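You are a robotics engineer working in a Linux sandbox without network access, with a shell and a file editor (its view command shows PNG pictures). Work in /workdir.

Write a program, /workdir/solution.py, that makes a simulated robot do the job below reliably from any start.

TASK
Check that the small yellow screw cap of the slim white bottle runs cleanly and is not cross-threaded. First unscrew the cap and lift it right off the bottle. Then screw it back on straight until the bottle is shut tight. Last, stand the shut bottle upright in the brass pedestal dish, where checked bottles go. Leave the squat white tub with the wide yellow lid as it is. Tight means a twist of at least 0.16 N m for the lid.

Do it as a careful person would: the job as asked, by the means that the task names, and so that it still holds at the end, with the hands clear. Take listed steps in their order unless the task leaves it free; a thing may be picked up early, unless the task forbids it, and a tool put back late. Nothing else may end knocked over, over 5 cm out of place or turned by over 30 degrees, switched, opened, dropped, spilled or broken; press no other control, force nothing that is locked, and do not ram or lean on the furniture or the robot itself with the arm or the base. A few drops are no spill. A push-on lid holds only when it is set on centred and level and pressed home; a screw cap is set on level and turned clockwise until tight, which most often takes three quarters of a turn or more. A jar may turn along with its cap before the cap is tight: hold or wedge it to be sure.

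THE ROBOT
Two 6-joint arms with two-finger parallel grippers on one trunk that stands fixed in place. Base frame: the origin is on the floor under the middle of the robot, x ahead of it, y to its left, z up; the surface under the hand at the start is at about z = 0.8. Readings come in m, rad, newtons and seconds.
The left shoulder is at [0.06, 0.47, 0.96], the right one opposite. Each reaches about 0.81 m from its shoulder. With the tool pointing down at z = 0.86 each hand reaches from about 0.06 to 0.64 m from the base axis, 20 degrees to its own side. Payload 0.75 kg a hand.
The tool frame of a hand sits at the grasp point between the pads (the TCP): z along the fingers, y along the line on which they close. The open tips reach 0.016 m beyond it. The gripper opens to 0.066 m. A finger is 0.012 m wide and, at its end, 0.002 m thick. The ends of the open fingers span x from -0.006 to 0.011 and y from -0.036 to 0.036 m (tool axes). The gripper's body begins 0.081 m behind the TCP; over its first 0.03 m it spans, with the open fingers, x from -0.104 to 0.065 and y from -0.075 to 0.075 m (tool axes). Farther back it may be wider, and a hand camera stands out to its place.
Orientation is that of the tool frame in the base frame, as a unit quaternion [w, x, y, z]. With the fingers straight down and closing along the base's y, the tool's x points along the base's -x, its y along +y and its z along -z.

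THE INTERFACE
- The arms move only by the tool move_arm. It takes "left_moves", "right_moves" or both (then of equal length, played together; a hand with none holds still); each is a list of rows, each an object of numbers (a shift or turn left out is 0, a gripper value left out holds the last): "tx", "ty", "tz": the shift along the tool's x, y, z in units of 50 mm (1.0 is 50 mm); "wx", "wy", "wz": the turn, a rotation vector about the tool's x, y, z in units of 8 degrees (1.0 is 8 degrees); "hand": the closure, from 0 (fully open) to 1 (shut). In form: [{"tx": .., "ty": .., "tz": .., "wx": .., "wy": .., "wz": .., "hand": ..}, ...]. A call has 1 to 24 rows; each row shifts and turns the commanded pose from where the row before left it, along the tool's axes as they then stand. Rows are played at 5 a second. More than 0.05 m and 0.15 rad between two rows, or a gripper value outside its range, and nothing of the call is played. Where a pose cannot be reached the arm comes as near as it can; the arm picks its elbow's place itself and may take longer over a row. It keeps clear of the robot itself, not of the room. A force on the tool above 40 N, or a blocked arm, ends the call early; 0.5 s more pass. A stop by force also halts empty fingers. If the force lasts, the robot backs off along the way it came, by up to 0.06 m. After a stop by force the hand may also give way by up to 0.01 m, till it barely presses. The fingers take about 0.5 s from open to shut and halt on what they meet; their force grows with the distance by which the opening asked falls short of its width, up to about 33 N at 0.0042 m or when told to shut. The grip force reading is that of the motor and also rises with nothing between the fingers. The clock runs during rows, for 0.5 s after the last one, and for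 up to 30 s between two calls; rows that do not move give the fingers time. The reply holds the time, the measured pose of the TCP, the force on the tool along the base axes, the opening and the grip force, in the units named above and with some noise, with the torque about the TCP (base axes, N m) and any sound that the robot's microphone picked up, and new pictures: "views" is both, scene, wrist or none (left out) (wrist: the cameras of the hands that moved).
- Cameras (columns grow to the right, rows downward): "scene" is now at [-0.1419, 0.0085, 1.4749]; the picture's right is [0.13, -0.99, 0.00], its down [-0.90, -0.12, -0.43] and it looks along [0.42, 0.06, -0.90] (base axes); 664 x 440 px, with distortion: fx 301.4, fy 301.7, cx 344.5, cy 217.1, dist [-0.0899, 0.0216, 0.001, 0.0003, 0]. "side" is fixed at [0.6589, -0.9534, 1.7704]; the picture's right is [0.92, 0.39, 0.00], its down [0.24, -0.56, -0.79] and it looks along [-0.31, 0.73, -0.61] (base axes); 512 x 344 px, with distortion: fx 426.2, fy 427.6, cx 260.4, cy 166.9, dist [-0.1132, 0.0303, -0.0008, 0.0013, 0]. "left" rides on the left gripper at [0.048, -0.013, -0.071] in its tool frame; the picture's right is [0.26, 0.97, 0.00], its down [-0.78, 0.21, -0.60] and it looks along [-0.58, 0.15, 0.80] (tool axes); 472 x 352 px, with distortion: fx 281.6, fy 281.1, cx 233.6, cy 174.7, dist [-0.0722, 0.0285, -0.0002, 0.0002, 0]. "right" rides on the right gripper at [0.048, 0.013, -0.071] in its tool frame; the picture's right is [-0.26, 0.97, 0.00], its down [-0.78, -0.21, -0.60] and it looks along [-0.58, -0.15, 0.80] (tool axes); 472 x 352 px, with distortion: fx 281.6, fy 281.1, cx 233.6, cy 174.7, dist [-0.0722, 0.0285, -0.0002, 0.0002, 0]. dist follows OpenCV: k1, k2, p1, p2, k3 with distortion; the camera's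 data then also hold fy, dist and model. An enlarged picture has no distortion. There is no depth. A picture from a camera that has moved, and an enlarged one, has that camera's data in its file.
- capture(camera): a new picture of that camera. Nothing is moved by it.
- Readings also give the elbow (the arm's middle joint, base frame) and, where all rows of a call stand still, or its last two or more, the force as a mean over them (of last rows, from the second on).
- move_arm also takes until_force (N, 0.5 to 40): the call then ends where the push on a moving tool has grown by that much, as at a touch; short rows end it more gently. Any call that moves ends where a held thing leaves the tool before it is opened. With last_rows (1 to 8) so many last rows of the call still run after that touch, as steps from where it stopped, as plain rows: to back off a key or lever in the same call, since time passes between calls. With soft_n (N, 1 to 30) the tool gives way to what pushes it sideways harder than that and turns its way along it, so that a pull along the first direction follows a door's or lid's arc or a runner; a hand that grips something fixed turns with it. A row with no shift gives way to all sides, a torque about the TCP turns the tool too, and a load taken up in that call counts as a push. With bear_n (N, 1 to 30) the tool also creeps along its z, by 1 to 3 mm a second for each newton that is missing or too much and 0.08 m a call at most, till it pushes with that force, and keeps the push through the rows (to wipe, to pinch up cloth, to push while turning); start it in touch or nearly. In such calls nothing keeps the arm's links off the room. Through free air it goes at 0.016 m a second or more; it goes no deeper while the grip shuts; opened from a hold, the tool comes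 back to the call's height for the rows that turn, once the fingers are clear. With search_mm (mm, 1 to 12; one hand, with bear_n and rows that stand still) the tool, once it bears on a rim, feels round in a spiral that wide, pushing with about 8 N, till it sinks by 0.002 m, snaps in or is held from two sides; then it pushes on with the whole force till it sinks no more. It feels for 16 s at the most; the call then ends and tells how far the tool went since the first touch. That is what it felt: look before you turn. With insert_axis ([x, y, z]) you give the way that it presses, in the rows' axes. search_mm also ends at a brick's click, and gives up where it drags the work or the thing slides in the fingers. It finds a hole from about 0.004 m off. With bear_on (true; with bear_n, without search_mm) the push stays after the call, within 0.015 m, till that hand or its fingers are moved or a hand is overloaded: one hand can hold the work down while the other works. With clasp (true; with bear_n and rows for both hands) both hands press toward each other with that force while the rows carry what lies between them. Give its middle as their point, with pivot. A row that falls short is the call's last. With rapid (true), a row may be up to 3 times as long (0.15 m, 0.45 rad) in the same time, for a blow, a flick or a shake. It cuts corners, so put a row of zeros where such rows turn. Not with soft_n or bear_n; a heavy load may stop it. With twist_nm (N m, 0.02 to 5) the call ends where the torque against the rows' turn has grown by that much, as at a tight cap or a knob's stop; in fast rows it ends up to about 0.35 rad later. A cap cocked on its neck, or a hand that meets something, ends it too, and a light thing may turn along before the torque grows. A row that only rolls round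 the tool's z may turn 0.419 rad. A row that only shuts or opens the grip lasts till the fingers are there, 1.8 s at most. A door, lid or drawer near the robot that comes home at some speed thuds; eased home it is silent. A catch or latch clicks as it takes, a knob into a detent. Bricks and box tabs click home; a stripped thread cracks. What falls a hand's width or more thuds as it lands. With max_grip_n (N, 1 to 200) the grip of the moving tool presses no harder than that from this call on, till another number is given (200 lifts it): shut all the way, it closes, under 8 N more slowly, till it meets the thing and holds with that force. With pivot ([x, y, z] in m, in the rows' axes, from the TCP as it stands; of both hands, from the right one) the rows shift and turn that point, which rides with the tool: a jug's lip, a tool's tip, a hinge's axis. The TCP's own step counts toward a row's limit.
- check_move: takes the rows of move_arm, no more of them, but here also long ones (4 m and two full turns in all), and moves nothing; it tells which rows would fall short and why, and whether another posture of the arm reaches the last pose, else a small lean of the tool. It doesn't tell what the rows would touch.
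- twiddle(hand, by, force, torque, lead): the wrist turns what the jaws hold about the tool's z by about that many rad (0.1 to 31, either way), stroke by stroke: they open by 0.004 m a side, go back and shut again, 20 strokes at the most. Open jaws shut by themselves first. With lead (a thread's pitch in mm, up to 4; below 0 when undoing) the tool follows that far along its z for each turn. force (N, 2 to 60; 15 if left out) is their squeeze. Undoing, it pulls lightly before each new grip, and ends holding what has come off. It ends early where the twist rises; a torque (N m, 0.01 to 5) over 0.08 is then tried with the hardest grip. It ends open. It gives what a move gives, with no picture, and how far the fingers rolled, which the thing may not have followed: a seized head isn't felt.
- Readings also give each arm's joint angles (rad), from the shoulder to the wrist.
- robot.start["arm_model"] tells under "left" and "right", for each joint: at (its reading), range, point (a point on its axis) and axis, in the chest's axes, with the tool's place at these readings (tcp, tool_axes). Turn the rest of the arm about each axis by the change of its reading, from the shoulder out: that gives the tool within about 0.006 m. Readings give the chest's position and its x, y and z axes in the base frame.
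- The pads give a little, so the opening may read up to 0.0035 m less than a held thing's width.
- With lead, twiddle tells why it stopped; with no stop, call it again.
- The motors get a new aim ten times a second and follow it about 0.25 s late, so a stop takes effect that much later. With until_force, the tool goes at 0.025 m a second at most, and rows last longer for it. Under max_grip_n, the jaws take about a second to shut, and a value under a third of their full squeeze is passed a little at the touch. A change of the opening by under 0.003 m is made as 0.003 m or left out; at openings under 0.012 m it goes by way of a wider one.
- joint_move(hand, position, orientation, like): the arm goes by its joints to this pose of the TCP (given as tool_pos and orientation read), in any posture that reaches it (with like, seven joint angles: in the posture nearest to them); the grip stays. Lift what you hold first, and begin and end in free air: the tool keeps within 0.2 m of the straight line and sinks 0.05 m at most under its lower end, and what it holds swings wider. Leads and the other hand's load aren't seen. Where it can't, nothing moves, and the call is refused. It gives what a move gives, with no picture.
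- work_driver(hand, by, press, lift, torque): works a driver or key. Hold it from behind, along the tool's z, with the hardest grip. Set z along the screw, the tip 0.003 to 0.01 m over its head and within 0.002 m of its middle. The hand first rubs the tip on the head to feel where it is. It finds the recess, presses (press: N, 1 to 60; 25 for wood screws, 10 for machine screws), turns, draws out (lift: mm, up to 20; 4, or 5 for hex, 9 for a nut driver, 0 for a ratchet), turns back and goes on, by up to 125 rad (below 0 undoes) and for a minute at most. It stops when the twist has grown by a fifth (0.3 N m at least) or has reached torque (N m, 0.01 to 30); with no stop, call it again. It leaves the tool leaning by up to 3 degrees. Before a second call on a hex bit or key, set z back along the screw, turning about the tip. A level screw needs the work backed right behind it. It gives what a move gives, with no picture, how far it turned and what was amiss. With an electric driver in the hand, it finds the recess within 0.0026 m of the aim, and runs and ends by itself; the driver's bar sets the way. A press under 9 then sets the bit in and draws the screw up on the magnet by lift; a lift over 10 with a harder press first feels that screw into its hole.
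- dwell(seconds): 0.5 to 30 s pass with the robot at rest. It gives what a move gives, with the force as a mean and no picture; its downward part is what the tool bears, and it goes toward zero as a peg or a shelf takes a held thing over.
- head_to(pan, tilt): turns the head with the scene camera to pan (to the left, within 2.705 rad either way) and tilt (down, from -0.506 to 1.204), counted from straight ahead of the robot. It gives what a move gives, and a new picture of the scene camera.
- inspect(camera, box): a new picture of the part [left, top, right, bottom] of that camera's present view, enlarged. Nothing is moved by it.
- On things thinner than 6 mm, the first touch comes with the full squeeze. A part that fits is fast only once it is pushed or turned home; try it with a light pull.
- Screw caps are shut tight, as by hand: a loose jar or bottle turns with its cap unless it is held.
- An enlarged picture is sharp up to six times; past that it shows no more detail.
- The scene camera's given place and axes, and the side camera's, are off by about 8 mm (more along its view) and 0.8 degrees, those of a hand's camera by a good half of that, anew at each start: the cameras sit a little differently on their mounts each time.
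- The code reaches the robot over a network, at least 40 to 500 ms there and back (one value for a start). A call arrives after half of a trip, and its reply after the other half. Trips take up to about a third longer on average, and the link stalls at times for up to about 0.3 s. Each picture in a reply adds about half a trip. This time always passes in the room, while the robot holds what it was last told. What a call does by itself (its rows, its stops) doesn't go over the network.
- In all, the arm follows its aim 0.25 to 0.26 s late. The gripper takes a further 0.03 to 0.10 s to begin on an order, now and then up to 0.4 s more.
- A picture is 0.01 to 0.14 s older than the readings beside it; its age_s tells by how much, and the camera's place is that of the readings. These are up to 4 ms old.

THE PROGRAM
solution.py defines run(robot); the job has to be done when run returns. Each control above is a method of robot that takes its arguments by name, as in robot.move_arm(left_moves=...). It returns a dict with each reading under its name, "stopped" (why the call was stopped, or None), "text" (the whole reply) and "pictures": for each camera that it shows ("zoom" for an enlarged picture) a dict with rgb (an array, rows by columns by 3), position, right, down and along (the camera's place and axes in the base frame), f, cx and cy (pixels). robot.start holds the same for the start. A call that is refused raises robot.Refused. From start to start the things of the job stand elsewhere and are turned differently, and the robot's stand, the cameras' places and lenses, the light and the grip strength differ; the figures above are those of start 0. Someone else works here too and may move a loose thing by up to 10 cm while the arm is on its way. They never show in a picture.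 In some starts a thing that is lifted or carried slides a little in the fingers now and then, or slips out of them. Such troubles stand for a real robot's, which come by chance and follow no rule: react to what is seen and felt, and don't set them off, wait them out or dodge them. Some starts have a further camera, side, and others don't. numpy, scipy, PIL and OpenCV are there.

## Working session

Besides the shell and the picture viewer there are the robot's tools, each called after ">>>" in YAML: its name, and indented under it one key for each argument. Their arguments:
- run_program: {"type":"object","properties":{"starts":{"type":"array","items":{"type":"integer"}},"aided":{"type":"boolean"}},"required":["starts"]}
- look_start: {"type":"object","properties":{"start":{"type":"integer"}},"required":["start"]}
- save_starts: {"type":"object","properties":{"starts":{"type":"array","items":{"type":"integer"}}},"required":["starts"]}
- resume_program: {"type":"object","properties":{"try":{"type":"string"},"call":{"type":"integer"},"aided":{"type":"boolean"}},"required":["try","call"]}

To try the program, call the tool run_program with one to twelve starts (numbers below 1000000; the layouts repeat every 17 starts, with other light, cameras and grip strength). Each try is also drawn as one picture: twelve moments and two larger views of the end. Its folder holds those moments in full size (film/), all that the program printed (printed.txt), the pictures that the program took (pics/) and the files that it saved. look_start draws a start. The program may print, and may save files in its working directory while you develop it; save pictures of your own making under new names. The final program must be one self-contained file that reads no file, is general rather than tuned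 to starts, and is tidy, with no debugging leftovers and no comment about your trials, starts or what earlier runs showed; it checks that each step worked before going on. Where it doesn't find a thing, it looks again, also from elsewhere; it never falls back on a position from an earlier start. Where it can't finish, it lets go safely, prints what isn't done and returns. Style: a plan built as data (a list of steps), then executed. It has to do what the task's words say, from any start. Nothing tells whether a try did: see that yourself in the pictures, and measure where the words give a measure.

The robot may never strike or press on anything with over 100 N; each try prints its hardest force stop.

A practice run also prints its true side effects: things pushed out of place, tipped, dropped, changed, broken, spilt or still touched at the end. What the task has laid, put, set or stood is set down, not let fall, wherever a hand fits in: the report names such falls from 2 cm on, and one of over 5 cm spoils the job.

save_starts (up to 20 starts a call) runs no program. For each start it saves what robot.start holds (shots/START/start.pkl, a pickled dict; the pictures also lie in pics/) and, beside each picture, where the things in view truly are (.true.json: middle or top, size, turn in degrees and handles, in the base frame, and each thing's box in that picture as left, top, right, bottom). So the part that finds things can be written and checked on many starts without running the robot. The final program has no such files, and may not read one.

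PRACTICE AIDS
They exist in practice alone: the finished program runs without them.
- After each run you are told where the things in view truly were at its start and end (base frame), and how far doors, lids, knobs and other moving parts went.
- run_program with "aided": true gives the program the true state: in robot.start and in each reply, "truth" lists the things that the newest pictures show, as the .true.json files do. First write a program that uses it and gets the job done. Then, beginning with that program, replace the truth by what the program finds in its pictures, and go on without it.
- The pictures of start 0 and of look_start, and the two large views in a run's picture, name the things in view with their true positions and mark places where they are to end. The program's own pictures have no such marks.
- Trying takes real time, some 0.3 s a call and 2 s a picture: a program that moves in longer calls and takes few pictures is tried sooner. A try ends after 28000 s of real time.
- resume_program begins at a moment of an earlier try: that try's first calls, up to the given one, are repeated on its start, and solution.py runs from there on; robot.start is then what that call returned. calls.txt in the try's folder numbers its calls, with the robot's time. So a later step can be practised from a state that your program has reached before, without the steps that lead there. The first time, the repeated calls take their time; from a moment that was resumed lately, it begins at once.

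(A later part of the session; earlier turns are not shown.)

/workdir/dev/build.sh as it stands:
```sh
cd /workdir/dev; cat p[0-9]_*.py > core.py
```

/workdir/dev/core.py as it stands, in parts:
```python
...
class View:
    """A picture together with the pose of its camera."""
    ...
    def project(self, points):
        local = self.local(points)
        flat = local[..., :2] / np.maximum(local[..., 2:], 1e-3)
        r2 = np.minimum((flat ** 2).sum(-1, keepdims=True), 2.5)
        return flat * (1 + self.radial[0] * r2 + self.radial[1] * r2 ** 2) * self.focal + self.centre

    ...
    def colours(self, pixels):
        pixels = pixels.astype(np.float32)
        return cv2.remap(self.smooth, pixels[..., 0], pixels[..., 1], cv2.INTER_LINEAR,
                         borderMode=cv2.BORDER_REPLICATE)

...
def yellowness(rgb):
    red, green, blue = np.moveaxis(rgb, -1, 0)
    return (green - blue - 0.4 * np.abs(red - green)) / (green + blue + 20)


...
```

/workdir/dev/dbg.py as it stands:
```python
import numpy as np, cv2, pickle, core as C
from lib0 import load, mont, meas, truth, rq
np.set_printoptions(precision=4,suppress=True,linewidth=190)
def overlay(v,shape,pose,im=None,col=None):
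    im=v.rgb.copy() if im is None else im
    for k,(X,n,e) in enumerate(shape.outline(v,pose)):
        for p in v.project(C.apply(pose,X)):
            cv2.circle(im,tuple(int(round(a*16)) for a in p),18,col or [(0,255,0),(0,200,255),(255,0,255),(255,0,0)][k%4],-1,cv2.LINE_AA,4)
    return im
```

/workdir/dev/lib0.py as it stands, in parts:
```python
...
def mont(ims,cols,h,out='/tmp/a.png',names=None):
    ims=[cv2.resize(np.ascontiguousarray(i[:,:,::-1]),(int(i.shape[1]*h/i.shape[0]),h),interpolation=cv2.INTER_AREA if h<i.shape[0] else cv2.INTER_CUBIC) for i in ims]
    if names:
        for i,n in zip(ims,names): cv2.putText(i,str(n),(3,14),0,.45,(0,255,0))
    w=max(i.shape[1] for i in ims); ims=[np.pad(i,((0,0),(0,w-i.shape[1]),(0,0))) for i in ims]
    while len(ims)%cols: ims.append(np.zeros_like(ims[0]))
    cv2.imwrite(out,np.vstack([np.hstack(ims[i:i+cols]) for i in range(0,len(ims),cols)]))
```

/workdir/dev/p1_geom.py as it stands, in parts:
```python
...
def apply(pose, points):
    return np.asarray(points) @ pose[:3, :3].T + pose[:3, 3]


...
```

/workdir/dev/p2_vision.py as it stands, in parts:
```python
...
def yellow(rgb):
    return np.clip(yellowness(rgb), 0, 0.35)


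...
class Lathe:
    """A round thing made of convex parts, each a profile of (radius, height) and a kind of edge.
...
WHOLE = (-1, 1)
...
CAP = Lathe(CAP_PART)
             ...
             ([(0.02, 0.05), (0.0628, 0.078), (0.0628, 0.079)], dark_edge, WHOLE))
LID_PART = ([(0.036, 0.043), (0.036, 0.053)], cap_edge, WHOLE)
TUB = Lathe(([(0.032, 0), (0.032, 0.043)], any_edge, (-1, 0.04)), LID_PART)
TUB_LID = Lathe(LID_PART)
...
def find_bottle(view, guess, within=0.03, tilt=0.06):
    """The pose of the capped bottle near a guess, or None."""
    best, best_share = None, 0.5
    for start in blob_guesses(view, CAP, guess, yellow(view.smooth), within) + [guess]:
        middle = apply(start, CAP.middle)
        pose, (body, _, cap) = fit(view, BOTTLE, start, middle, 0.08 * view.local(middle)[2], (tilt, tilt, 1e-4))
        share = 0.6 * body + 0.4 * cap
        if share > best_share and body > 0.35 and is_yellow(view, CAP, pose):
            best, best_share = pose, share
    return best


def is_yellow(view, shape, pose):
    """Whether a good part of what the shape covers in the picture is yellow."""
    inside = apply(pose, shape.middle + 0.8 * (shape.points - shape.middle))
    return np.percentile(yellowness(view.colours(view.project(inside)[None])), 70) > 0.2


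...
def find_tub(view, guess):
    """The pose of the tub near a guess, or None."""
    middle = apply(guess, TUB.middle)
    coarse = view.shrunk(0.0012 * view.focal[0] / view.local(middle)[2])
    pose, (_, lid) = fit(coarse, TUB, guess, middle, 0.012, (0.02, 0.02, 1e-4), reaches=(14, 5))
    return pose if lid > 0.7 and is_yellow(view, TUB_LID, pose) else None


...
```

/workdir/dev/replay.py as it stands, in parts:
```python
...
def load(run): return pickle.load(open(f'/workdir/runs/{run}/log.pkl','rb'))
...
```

```bash
cd /workdir/runs/013_start0 && cut -c1-250 out.txt; cat ../../dev/replay.py; cat ../../dev/lib0.py
```

```text
STEP 0 get the hands and their cameras ready 0.0
  mount [-1.8  0.1  2.2]
  mount [-1.9  0.1  2.4]
  mount [-1.8  0.1  2.6]
  mount [-0.6 -0.1  5.4]
  mount [-0.6 -0.   5.5]
  mount [-0.7 -0.   5.5]
STEP 16 take hold of the bottle 12.8
      fit 19 scene BOTTLE d [-50.  -21.3  80.3] at [288.5 175.2 803.5] tilt [-0.7 -0.2] [0.89 0.   0.92]
      fit 19 scene BOTTLE d [ 44.9  16.1 -63.4] at [318.  187.8 729.8] tilt [ 0.2 -0.8] [0.49 0.   0.25]
      fit 19 scene BOTTLE d [5.6 0.9 3.7] at [288.4 175.2 803.7] tilt [-0.7 -0.2] [0.89 0.   0.92]
  spot bottle True [0.291  0.1763 0.8   ] offset [0. 0. 0.]
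      fit 21 scene DISH d [-17.5 -12.9   5.1] at [262.5 376.9 805.1] tilt [0.1 0.4] [1.   0.62]
  spot dish True [0.2656 0.38   0.8   ] offset [0. 0. 0.]
      fit 23 scene TUB d [ 23.9  -6.1 -30.5] at [ 354.5 -122.5  769.5] tilt [-0.5  0.1] [0.41 0.59]
      fit 24 scene TUB d [  5.3 -14.8   2.9] at [314.3 387.1 802.9] tilt [-0.4  0.1] [0.58 0.36]
      fit 25 scene TUB d [ 2.2 -5.8  0.5] at [361.3 209.  800.5] tilt [ 0.1 -0. ] [0.26 0.13]
      fit 26 scene TUB d [-7.9  0.9 -2.8] at [ 552.9 -648.3  797.2] tilt [0.  0.1] [0.29 0.19]
  spot tub False None offset [0. 0. 0.]
      fit 29 scene TUB d [ 22.2  -7.  -32.1] at [ 352.7 -123.5  767.9] tilt [-0.2  0.2] [0.44 0.61]
      fit 30 scene TUB d [  5.  -17.4  -3.7] at [313.9 384.5 796.3] tilt [-0.2  0.3] [0.49 0.35]
      fit 31 scene TUB d [-15.7   9.3  -7.5] at [343.5 217.  792.5] tilt [-0.1 -0.1] [0.17 0.23]
      fit 32 scene TUB d [5.  1.3 3.8] at [169.7 748.9 803.8] tilt [0.2 0. ] [0.3  0.19]
  spot tub False None offset [0. 0. 0.]
      fit 35 scene TUB d [ 32.1  -7.6 -43.1] at [ 361.6 -124.   756.9] tilt [ 2.  -0.1] [0.38 0.78]
  spot tub True [ 0.3304 -0.1184  0.8   ] offset [0. 0. 0.]
  place None front 0.22064409822280648
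GRASP right 15 0 0.064
37   reach [-0.6  0.2 -0.2] r t 29.0 p [0.2449 0.0492 0.9698] dp [-0.9 -4.1 -8.2] q6 0.020 F [ -5.3 -16.7  -1.1] tw -0.05 w 0.066 0.1 B ([0.286, 0.172, 0.866], 171.0, 0) C ([0.286, 0.172, 0.927], 171.0, 0)
      fit 38 scene BOTTLE d [-52.5 -25.7  80. ] at [290.6 174.6 800.5] tilt [-0.3 -0.2] [0.9  0.   0.89]
      fit 38 scene BOTTLE d [-47.  -11.9  63.1] at [302.1 179.8 785.5] tilt [-9.8 -4.2] [0.75 0.   0.2 ]
      fit 38 scene BOTTLE d [-1.8 -2.6  2.2] at [289.8 173.8 802.2] tilt [-0.5 -0.1] [0.93 0.   0.89]
  spot bottle True [0.2914 0.1746 0.8   ] offset [0. 0. 0.]
      fit 39 scene DISH d [-4.1 -6.8  7.3] at [261.6 372.8 807.3] tilt [-0.   0.6] [1.   0.58]
  spot dish True [0.2663 0.3776 0.8   ] offset [0. 0. 0.]
      fit 40 scene TUB d [ 24.8  -3.6 -27.6] at [ 355.8 -122.2  772.4] tilt [-1.4  0.4] [0.45 0.6 ]
      fit 42 scene TUB d [ 24.   -5.6 -26.9] at [ 355.  -122.1  773.1] tilt [-1.1  0.2] [0.39 0.62]
      fit 43 scene TUB d [11.2 -8.9 -4.1] at [320.2 393.  795.9] tilt [-0.3  0.3] [0.46 0.35]
      fit 44 scene TUB d [ 3.4 -1.3  4.3] at [ 586.1 -650.3  804.3] tilt [-0.6 -0.4] [0.34 0.36]
      fit 45 scene TUB d [-0.9  6.2 -2.6] at [365.5 213.9 797.4] tilt [-0.1 -0.2] [0.25 0.12]
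  spot tub False [ 0.3304 -0.1184  0.8   ] offset [0. 0. 0.]
      fit 46 right BOTTLE d [-2.6 -8.6  4. ] at [290.5 164.  793.6] tilt [-0.4  0.7] [0.92 0.17 0.94]
      fit 46 right BOTTLE d [-22.9 -27.2  15.8] at [292.3 166.6 793.1] tilt [-1.   0.1] [0.79 0.08 0.92]
      fit 46 right BOTTLE d [ -1.3 -12.1  -6.3] at [290.  163.3 793.7] tilt [-0.2  0.8] [0.86 0.17 0.94]
  plumb [289.3 166.  794.6] skew [0.7 0.4 0. ]
47   reach [ 0.8 -2.7 -2.2] r t 33.4 p [0.264  0.0902 0.8852] dp [-2.  -2.4 -4.7] q6 -0.014 F [-1.2 -1.7  6.5] tw 0.04 w 0.066 0.1 B ([0.286, 0.172, 0.866], 171.0, 0) C ([0.286, 0.172, 0.927], 171.0, 0)
      fit 48 right BOTTLE d [ -5.6 -19.  -10.6] at [295.1 161.9 794.8] tilt [0.4 1.7] [0.88 0.67 0.73]
      fit 48 right BOTTLE d [ -3.2 -20.1 -15.1] at [273.9 129.1 776.7] tilt [-0.6  1.5] [0.63 0.58 0.36]
      fit 48 right BOTTLE d [ 6.2 -2.2 -0. ] at [295.1 161.9 794.7] tilt [0.4 1.6] [0.88 0.58 0.8 ]
  plumb [295.7 164.4 796.8] skew [2.2 0.  0. ]
49   reach [-0.6 -0.6 -3.3] r t 35.5 p [0.2796 0.1215 0.8575] dp [-2.9 -3.5 -9.1] q6 -0.009 F [ -6.9 -16.    5.9] tw -0.06 w 0.066 0.0 B ([0.286, 0.172, 0.866], 171.0, 0) C ([0.286, 0.172, 0.927], 171.0, 0)
      fit 50 right BOTTLE d [ -6.4 -14.4 -13.8] at [295.6 164.5 797.3] tilt [-0.2  0.6] [0.87 0.33 0.69]
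      fit 50 right BOTTLE d [-8.2 -7.8 -2.1] at [289.4 140.7 782.4] tilt [-0.4 -0.4] [0.62 0.   0.45]
      fit 50 right BOTTLE d [-0.5  0.7  0.3] at [295.5 164.3 797.1] tilt [-0.3  0.6] [0.89 0.33 0.71]
  plumb [295.2 165.  797.5] skew [2.8 0.3 0. ]
52   reach [ 0.3  0.  -1.1] r t 39.7 p [0.2949 0.1631 0.8604] dp [ -0.2  -5.4 -10.7] q6 -0.039 F [ -5.9 -19.5   5.3] tw 0.05 w 0.066 0.2 B ([0.286, 0.172, 0.866], 171.0, 0) C ([0.286, 0.172, 0.927], 171.0, 0)
53   grip r t 42.0 p [0.2946 0.1637 0.8602] dp [ -0.5  -4.8 -10.9] q6 -0.029 F [ -2.5 -10.9   4.9] tw 0.03 w 0.0463 9.0 B ([0.286, 0.172, 0.867], 171.0, 0) C ([0.286, 0.172, 0.928], 171.0, 0)
55   grip r t 44.1 p [0.2947 0.1638 0.8602] dp [-0.8 -2.4 -8.8] q6 -0.039 F [0.6 0.5 3.4] tw 0.04 w 0.0458 31.9 B ([0.286, 0.172, 0.867], 171.0, 0) C ([0.286, 0.172, 0.928], 171.0, 0)
STEP 55 unscrew the cap 44.1
61   reach [ 0.3 -0.4 -0.2] l t 58.2 p [0.2955 0.1646 1.0148] dp [-0.2  1.1 -1.5] q6 -2.800 F [-4.5  4.9  0.1] tw -0.02 w 0.046 0.1 B ([0.286, 0.172, 0.867], 171.0, 0) C ([0.286, 0.172, 0.928], 171.0, 0)
      fit 62 left BOTTLE d [ 3.6 -0.8 13. ] at [275.8 167.9 802.6] tilt [2.2 1.3] [0.85 0.   0.97]
      fit 62 left BOTTLE d [-6.7  1.4 20.8] at [275.8 167.9 802.6] tilt [2.3 1.2] [0.87 0.   0.97]
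      fit 62 left BOTTLE d [-16.8   4.4   2.6] at [275.9 167.9 802.6] tilt [2.2 1.2] [0.84 0.   0.97]
PRINT Stopped: the cap hand does not see the bottle. Not done: unscrew the cap; lift the cap right off; set the cap back on straight; screw the cap tight; let go of the cap and the bottle; stand the bottle in the dish.
import numpy as np, pickle, core as C
from scipy.spatial.transform import Rotation as Ro
np.set_printoptions(precision=4,suppress=True,linewidth=200)
def load(run): return pickle.load(open(f'/workdir/runs/{run}/log.pkl','rb'))
def meas(r,h): return C.frame(Ro.from_quat(np.roll(r[h+'_orientation'],-1)).as_matrix(),r[h+'_tool_pos'])
def joints(r,h): return C.solve(h,meas(r,h),np.delete(r[h+'_joint angles'],2))
def aims(log):
    aim={}
    for l in log:
        kw=l['kw']; r=l['last']
        if l['call']=='joint_move': aim[kw['hand']]=C.frame(Ro.from_quat(np.roll(kw['orientation'],-1)).as_matrix(),kw['position'])
        if l['call']=='move_arm':
            for h in C.HANDS:
                if h+'_moves' in kw and h in aim:
                    for w in kw[h+'_moves']:
                        aim[h]=aim[h]@C.frame(C.turn(np.radians(8)*np.array([w.get(k,0) for k in('wx','wy','wz')])),[.05*w.get(k,0) for k in('tx','ty','tz')])
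                    if l['r']['stopped']: aim[h]=meas(r,h)
        yield l,dict(aim)
def rig_at(S,run,call,mounts=None):
    """rebuild a Rig for resume_program"""
    log=load(run); start=pickle.load(open('/workdir/shots/%s/start.pkl'%run.split('start')[1],'rb'))
    now=S.start; S.start=start; rig=C.Rig(S); S.start=now
    for i,(l,aim) in enumerate(aims(log)):
        if i+1==call: break
    rig.readings=l['last']; S.last=l['last']; S.T=l['T']
    for a in rig.arms:
        a.aim=aim[a.hand]
        for k in log:
            if k['call']=='inspect' and k['kw']['camera']==a.hand:
                m=C.find_mount(C.View(k['r']['pictures']['zoom'],a.mount),k['last'][a.hand+'_gripper_width'])
                if m is not None: a.mount=m
                break
    return rig,log
import numpy as np, pickle, json, cv2, glob, os
from scipy.spatial.transform import Rotation as Ro
np.set_printoptions(precision=4,suppress=True,linewidth=170)
SIGN={'left':-1,'right':1}
def rv(v): return Ro.from_rotvec(v).as_matrix()
def lg(R): return Ro.from_matrix(R).as_rotvec()
def rq(q): return Ro.from_quat([q[1],q[2],q[3],q[0]]).as_matrix()
def qr(R):
    q=Ro.from_matrix(R).as_quat(); return [float(q[3]),float(q[0]),float(q[1]),float(q[2])]
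def Rz(a): c,s=np.cos(a),np.sin(a); return np.array([[c,-s,0],[s,c,0],[0,0,1]])
def Ry(a): c,s=np.cos(a),np.sin(a); return np.array([[c,0,s],[0,1,0],[-s,0,c]])
def T(R,p):
    M=np.eye(4); M[:3,:3]=R; M[:3,3]=p; return M
inv=np.linalg.inv
L1=np.hypot(.3,.06); A0=np.arctan2(.06,.3); L2=.3; L3=.1997
def shoulder(s): return np.array([.06,-.47*SIGN[s],.96])
def fk(s,q):
    g=SIGN[s]; B=Rz(g*q[0])
    e=shoulder(s)+B@Ry(q[1]+A0)[:,2]*L1
    F=B@Ry(q[1]+q[2]); w=e+F[:,2]*L2
    R=F@Rz(g*q[3])@Ry(q[4])@Rz(g*q[5])
    return T(R,w+R[:,2]*L3)
def ik(s,M,like=None):
    g=SIGN[s]; w=M[:3,3]-M[:3,2]*L3-shoulder(s); d=np.linalg.norm(w)
    if d>L1+L2: return None
    az=np.arctan2(w[1],w[0]); a=np.arctan2(np.hypot(w[0],w[1]),w[2])
    q1=a-np.arccos((L1*L1+d*d-L2*L2)/(2*L1*d))-A0
    q2=np.pi-np.arccos((L1*L1+L2*L2-d*d)/(2*L1*L2))+A0
    W=(Rz(az)@Ry(q1+q2)).T@M[:3,:3]
    out=[]
    for f in (1,-1):
        out.append(np.array([g*az,q1,q2,g*np.arctan2(f*W[1,2],f*W[0,2]),f*np.arccos(np.clip(W[2,2],-1,1)),g*np.arctan2(f*W[2,1],-f*W[2,0])]))
    like=np.zeros(6) if like is None else like
    return min(out,key=lambda q:np.abs(q-like)[3:].sum())
def tool(yaw,pitch):
    "fingers point along yaw, pitch below horizontal"
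    return Rz(yaw)@Ry(np.pi/2+pitch)
def meas(r,s): return T(rq(r[s+'_orientation']),r[s+'_tool_pos'])
def joints(r,s): return np.delete(np.array(r[s+'_joint angles']),2)
def proj(p,X):
    d=np.array(X)-p['position']; z=d@p['along']; x=d@p['right']/z; y=d@p['down']/z
    r=x*x+y*y; k=p.get('dist',[0]*5); s=1+k[0]*r+k[1]*r*r
    return np.stack([p['cx']+p['f']*x*s,p['cy']+p.get('fy',p['f'])*y*s],-1)
class Rob:
    def __init__(s,robot):
        s.robot=robot; s.r=robot.start; s.cmd={h:meas(s.r,h) for h in SIGN}; s.log=[]; s.pics=dict(s.r['pictures'])
    def note(s,r,tag):
        if 'time' in r: s.r=r
        s.pics.update(r['pictures'])
        s.log.append(dict(tag=tag,r=dict(s.r,pictures=None),cmd={h:c.copy() for h,c in s.cmd.items()},pics=r['pictures'],truth=r.get('truth'),text=r['text']))
        return r
    def save(s): pickle.dump(s.log,open('log.pkl','wb'))
    def jump(s,h,M,tag='jump'):
        q=ik(h,M); like=[float(a) for a in np.insert(q,2,0)]
        r=s.robot.joint_move(hand=h,position=[float(a) for a in M[:3,3]],orientation=qr(M[:3,:3]),like=like)
        s.cmd[h]=M.copy(); return s.note(r,tag)
    def rows(s,h,M,step=.03,ang=.12,n=None):
        A=s.cmd[h]; w=lg(A[:3,:3].T@M[:3,:3]); d=M[:3,3]-A[:3,3]
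        n=n or max(1,int(np.ceil(max(np.linalg.norm(d)/step,np.linalg.norm(w)/ang))))
        out=[]
        for i in range(n):
            t=(A[:3,:3]@rv(w*i/n)).T@d/n/.05; a=w/n/np.radians(8)
            out.append(dict(zip(('tx','ty','tz','wx','wy','wz'),map(float,[*t,*a]))))
        return out
    def go(s,h,M,tag='go',step=.03,ang=.12,n=None,rest=0,**kw):
        rows=s.rows(h,M,step,ang,n)+[{}]*rest
        for i in range(0,len(rows),24):
            r=s.robot.move_arm(**{h+'_moves':rows[i:i+24]},**kw)
            if r['stopped']: print('STOP',tag,r['stopped']); break
        s.cmd[h]=M.copy(); return s.note(r,tag)
    def grip(s,h,w,tag='grip',**kw):
        return s.note(s.robot.move_arm(**{h+'_moves':[{'hand':float(1-w/.066)}]},**kw),tag)
    def cap(s,c,tag='cap'): return s.note(s.robot.capture(camera=c),tag)['pictures'][c]
    def zoom(s,c,box,tag='zoom'): return s.note(s.robot.inspect(camera=c,box=[int(round(b)) for b in box]),tag)['pictures']['zoom']
    def head(s,pan,tilt,tag='head'): return s.note(s.robot.head_to(pan=pan,tilt=tilt),tag)['pictures']['scene']
    def show(s,h,tag=''):
        r=s.r; M=meas(r,h); C=s.cmd[h]
        print(tag,h,'t',r['time'],'p',M[:3,3],'dp',np.round((M[:3,3]-C[:3,3])*1e3,1),'dq',np.round((ik(h,M,joints(r,h))-ik(h,C,joints(r,h)))*1e3,1),'F',r[h+'_ft_force'],'M',r[h+'_moment'],'w',r[h+'_gripper_width'],r[h+'_grasp_force'])
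def truth(r,name,small=None):
    for t in r['truth']:
        if name in t['name'] and 'centre' in t and (name!='lid' or t['size'][0]<.04): return t
def jac(s,q):
    M=fk(s,q); J=np.zeros((6,6))
    for i in range(6):
        d=np.zeros(6); d[i]=1e-6; N=fk(s,q+d)
        J[:3,i]=(N[:3,3]-M[:3,3])/1e-6; J[3:,i]=lg(N[:3,:3]@M[:3,:3].T)/1e-6
    return J
def load(run): return pickle.load(open(f'/workdir/runs/{run}/log.pkl','rb'))
LO=np.array([-1.5,2,1,-2,-2,-3])*1e-3; HI=np.array([1.5,28,12,2,4,3])*1e-3
TOL=np.array([1,1.2,1.2,3,2,6])*1e-3
def settle(R,h,M,n=4,tag='settle',tol=.0007,**kw):
    for i in range(n):
        q=ik(h,meas(R.r,h),joints(R.r,h)); qt=ik(h,M,q); e=q-ik(h,R.cmd[h],q); d=qt-q
        if i and np.linalg.norm(meas(R.r,h)[:3,3]-M[:3,3])<tol and np.abs(d).max()<.008: break
        big=np.abs(d)>.03
        en=np.where(d>TOL,np.where(big,LO,np.minimum(e,LO)),np.where(d<-TOL,np.where(big,HI,np.maximum(e,HI)),np.clip(e,LO,HI)))
        R.go(h,fk(h,qt-en),tag=tag,rest=1,step=.015,**kw)
        P(tag,i,np.round((meas(R.r,h)[:3,3]-M[:3,3])*1e3,1),np.round((ik(h,meas(R.r,h),q)-qt)*1e3,1))
_f=None
def P(*a):
    global _f
    if _f is None: _f=open('out.txt','w')
    print(*a,file=_f,flush=True)
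def st(R,h,tag=''):
    r=R.r; M=meas(r,h); C=R.cmd[h]; b=truth(r,'bottle'); c=truth(r,'lid')
    f=lambda t: t and (t['centre'],t['yaw'],t['tilt'])
    P(tag,h[0],'t',r['time'],'p',M[:3,3],'dp',np.round((M[:3,3]-C[:3,3])*1e3,1),'q6 %.3f'%joints(r,h)[5],'F',r[h+'_ft_force'],'M',r[h+'_moment'],'w',r[h+'_gripper_width'],r[h+'_grasp_force'],'B',f(b),'C',f(c),r['stopped'] or '')
    x=[l for l in r['text'].split('\n') if not any(l.startswith(k) for k in('left_','right_','time','chest','head','left joints','right joints'))]
    if x: P('     >>',x)
def scenezoom(R,X,h=40,cam='scene'):
    u,v=proj(R.pics[cam],X); return R.zoom(cam,[u-h*1.5,v-h,u+h*1.5,v+h])
def zoomon(R,cam,X,half,tag='zoom'):
    p=R.pics[cam]; H,W=p['rgb'].shape[:2]; u,v=proj(p,X)
    hh=min(H/2,half*p['f']/((np.array(X)-p['position'])@p['along'])); hw=hh*W/H
    u=np.clip(u,hw,W-hw); v=np.clip(v,hh,H-hh)
    return R.zoom(cam,[u-hw,v-hh,u+hw,v+hh],tag)
def pics(run,tags):
    return [(l,p) for l in load(run) if l['tag'] in tags for p in l['pics'].values()]
def mont(ims,cols,h,out='/tmp/a.png',names=None):
    ims=[cv2.resize(np.ascontiguousarray(i[:,:,::-1]),(int(i.shape[1]*h/i.shape[0]),h),interpolation=cv2.INTER_AREA if h<i.shape[0] else cv2.INTER_CUBIC) for i in ims]
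    if names:
        for i,n in zip(ims,names): cv2.putText(i,str(n),(3,14),0,.45,(0,255,0))
    w=max(i.shape[1] for i in ims); ims=[np.pad(i,((0,0),(0,w-i.shape[1]),(0,0))) for i in ims]
    while len(ims)%cols: ims.append(np.zeros_like(ims[0]))
    cv2.imwrite(out,np.vstack([np.hstack(ims[i:i+cols]) for i in range(0,len(ims),cols)]))
```

```bash
cd /workdir/dev && cat > fits.py <<'E'
"""python3 fits.py RUN calls cols height : pictures with best fit overlays"""
import sys; sys.path.insert(0,'/workdir/dev')
from dbg import *
run,tags,cols,h=sys.argv[1],sys.argv[2].split(','),int(sys.argv[3]),int(sys.argv[4])
import glob
run=glob.glob(f'/workdir/runs/{run}*')[0].split('/')[-1]
log=load(run); ims=[];names=[]
for t in tags:
    l=log[int(t)-1]
    for p in l['r']['pictures'].values():
        im=p['rgb'].copy(); best={}
        for nm,pose,guess,res,sh in l.get('fits',[]):
            if nm and (nm not in best or sh.sum()>best[nm][0]): best[nm]=(sh.sum(),pose,res)
        if len(sys.argv)<6:
            for nm,(_,pose,res) in best.items(): overlay(C.View(p,pose),getattr(C,nm),res,im)
        ims.append(im); names.append(f"{t} {l['kw'].get('camera')}")
mont(ims,cols,h,names=names)
E
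python3 fits.py 013 23,35,46,48,50,62 3 330
```

```text
(no output)
```

View /tmp/a.png

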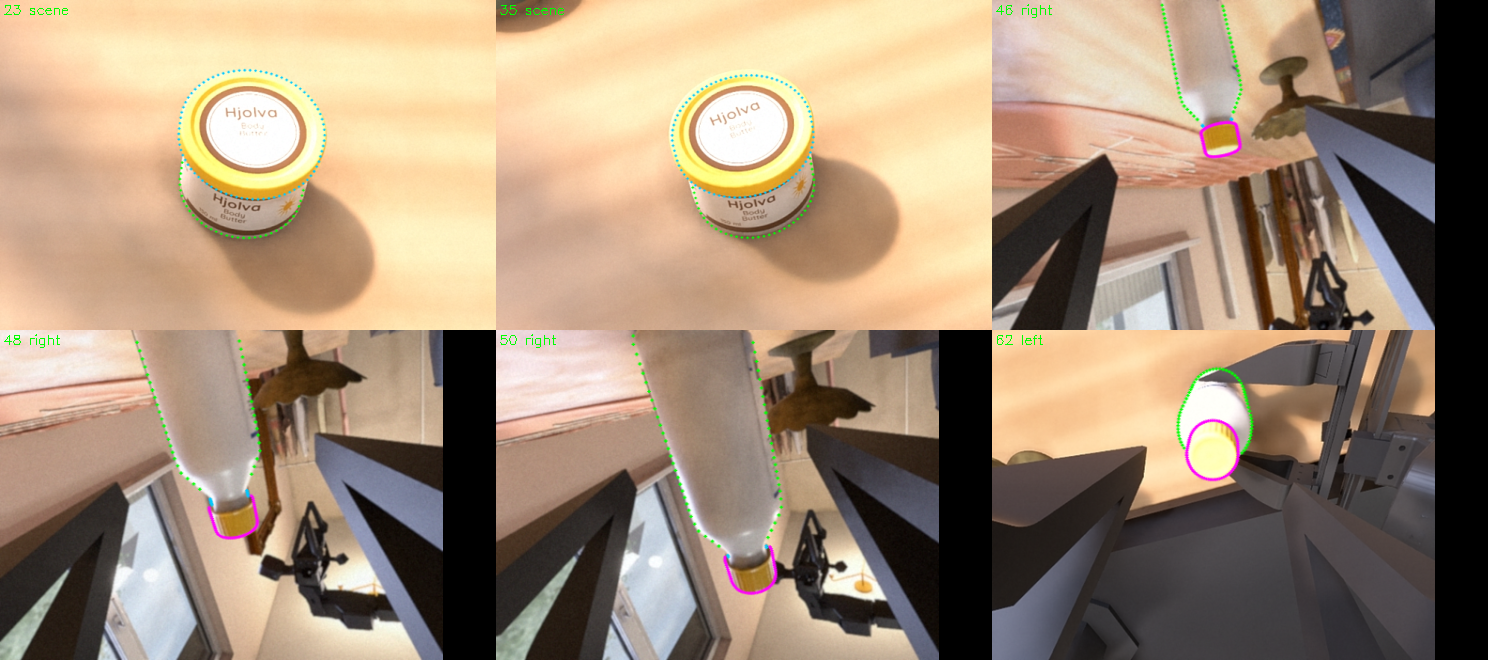

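```bash
cd /workdir/dev && python3 - <<'E'
import json
for s in (0,5):
  for t in json.load(open(f'/workdir/shots/{s}/pics/000_scene.true.json'))['things']:
    if any(k in t['name'] for k in('lid','jar','bottle')): print({k:v for k,v in t.items() if k!='box'})
from dbg import *
log=load('013_start0')
for n,shape in((62,C.CAP),(23,C.TUB_LID),(19,C.CAP),(46,C.CAP),(50,C.CAP)):
    l=log[n-1]; nm,pose,g,res,sh=max(l['fits'],key=lambda f:f[4].sum()); v=C.View(l['r']['pictures']['zoom'],pose)
    inside=C.apply(res,shape.middle+.8*(shape.points-shape.middle)); c=v.colours(v.project(inside)[None])[0]
    print(n,np.percentile(C.yellowness(c),[30,50,70,85]),np.median(c,0),v.smooth[5,5])
E
```

```text
{'name': 'micellar water bottle', 'centre': [0.286, 0.172, 0.866], 'size': [0.048, 0.048, 0.133], 'yaw': 171.0, 'tilt': 0, 'foot_top_z': [0.8, 0.933]}
{'name': 'lid', 'centre': [0.286, 0.172, 0.927], 'size': [0.028, 0.028, 0.018], 'yaw': 171.0, 'tilt': 0, 'foot_top_z': [0.918, 0.936]}
{'name': 'lid', 'centre': [0.33, -0.12, 0.848], 'size': [0.072, 0.072, 0.01], 'yaw': -90.0, 'tilt': 0, 'foot_top_z': [0.843, 0.853]}
{'name': 'body butter jar', 'centre': [0.33, -0.12, 0.825], 'size': [0.064, 0.064, 0.049], 'yaw': -90.0, 'tilt': 0, 'foot_top_z': [0.8, 0.849]}
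{'name': 'micellar water bottle', 'centre': [0.339, -0.235, 0.866], 'size': [0.048, 0.048, 0.133], 'yaw': -47.0, 'tilt': 0, 'foot_top_z': [0.8, 0.933]}
{'name': 'lid', 'centre': [0.339, -0.235, 0.927], 'size': [0.028, 0.028, 0.018], 'yaw': -47.0, 'tilt': 0, 'foot_top_z': [0.918, 0.936]}
{'name': 'lid', 'centre': [0.38, -0.427, 0.848], 'size': [0.072, 0.072, 0.01], 'yaw': -90.0, 'tilt': 0, 'foot_top_z': [0.843, 0.853]}
{'name': 'body butter jar', 'centre': [0.38, -0.427, 0.825], 'size': [0.064, 0.064, 0.049], 'yaw': -90.0, 'tilt': 0, 'foot_top_z': [0.8, 0.849]}
62 [0.1226 0.1413 0.157  0.1809] [254.7529 254.4279 188.6854] [254.5838 218.3531 169.306 ]
23 [0.1263 0.2046 0.2708 0.3047] [254.1786 253.4029 152.0135] [250.5833 201.1061 163.5182]
19 [0.0404 0.0696 0.3352 0.4418] [254.0868 253.8644 219.43  ] [254.4282 250.2941 216.0326]
46 [0.1416 0.3779 0.459  0.4806] [200.0504 152.0579  51.1962] [217.7278 191.0882 185.4111]
50 [0.0465 0.1468 0.2338 0.3113] [160.6451 119.5382  56.942 ] [239.1197 217.1499 221.4852]
```

```bash
cd /workdir/dev && python3 - <<'E'
p='p2_vision.py'; s=open(p).read()
s=s.replace('''    """Whether a good part of what the shape covers in the picture is yellow."""
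    inside = apply(pose, shape.middle + 0.8 * (shape.points - shape.middle))
    return np.percentile(yellowness(view.colours(view.project(inside)[None])), 70) > 0.2''','''    """Whether a good part of what the shape covers in the picture is yellow; glare makes it paler."""
    rgb = view.colours(view.project(apply(pose, shape.middle + 0.8 * (shape.points - shape.middle)))[None])
    return np.mean(yellowness(rgb) > np.where(rgb[..., 1] > 245, 0.1, 0.19)) > 0.25''')
s=s.replace("LID_PART = ([(0.036, 0.043), (0.036, 0.053)], cap_edge, WHOLE)","LID_PART = ([(0.035, 0.043), (0.0348, 0.0515), (0.0335, 0.053)], cap_edge, WHOLE)")
s=s.replace("TUB = Lathe(([(0.032, 0), (0.032, 0.043)]","TUB = Lathe(([(0.0305, 0), (0.0315, 0.004), (0.0315, 0.043)]")
s=s.replace("return pose if lid > 0.7 and is_yellow","return pose if lid > 0.55 and is_yellow")
s=s.replace("if share > best_share and body > 0.35 and is_yellow(view, CAP, pose):","if share > best_share and body > 0.35 and (share > 0.8 or is_yellow(view, CAP, pose)):")
open(p,'w').write(s)
E
sh build.sh
```

```text
(no output)
```

>>> run_program:
  starts: [0]
  aided: true

```text
start 0: the program ran to its end; ended at 248 s after 201 calls; force stops 0; side effects: none; picture: runs/014_start0/film.png
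truly, at the start (base frame, m): micellar water bottle middle [0.286, 0.172, 0.866], turned 171.0 degrees; pedestal dish top [0.262, 0.376, 0.856], turned 107.0 degrees; pedestal dish middle [0.262, 0.376, 0.838], turned 107.0 degrees; lid middle [0.286, 0.172, 0.927], turned 171.0 degrees; neck scarf middle [0.661, -0.451, 0.805], its own corners [[0.482, -0.262, 0.809], [0.478, -0.609, 0.805], [0.82, -0.625, 0.812], [0.825, -0.279, 0.805]], 100% lying open; fourth bench drawer middle [0.408, -0.568, 0.673], slid to 0.0 (shut 0.0, open 0.34); right yoke tassel cord middle [0.624, 0.511, 0.805]; lid middle [0.33, -0.12, 0.848], turned -90.0 degrees; polish dauber middle [0.52, -0.13, 0.837], turned -90.0 degrees; body butter jar middle [0.33, -0.12, 0.825], turned -90.0 degrees; lint roller middle [0.52, -0.78, 0.826], turned -90.0 degrees; right neck tassel cord middle [0.696, 0.535, 0.805]
truly, at the end (base frame, m): micellar water bottle middle [0.268, 0.376, 0.926], turned -158.0 degrees; pedestal dish top [0.263, 0.375, 0.856], turned 105.0 degrees; lid middle [0.277, 0.379, 0.987], turned 70.0 degrees; pedestal dish middle [0.263, 0.375, 0.838], turned 105.0 degrees; right yoke tassel cord middle [0.624, 0.511, 0.805]; fourth bench drawer middle [0.408, -0.568, 0.673], slid to 0.0 (shut 0.0, open 0.34)
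truly, parts that move: fourth bench drawer slides from 0 (shut) to 340 (open) mm: 0 at the start, 0 to 0 on the way, 0 at the end; second bench drawer slides from 0 (shut) to 340 (open) mm: 0 at the start, 0 to 0 on the way, 0 at the end; third bench drawer slides from 0 (shut) to 340 (open) mm: -0 at the start, -0 to -0 on the way, -0 at the end
Done: the cap was off, is back on tight, and the bottle stands in the dish.
```

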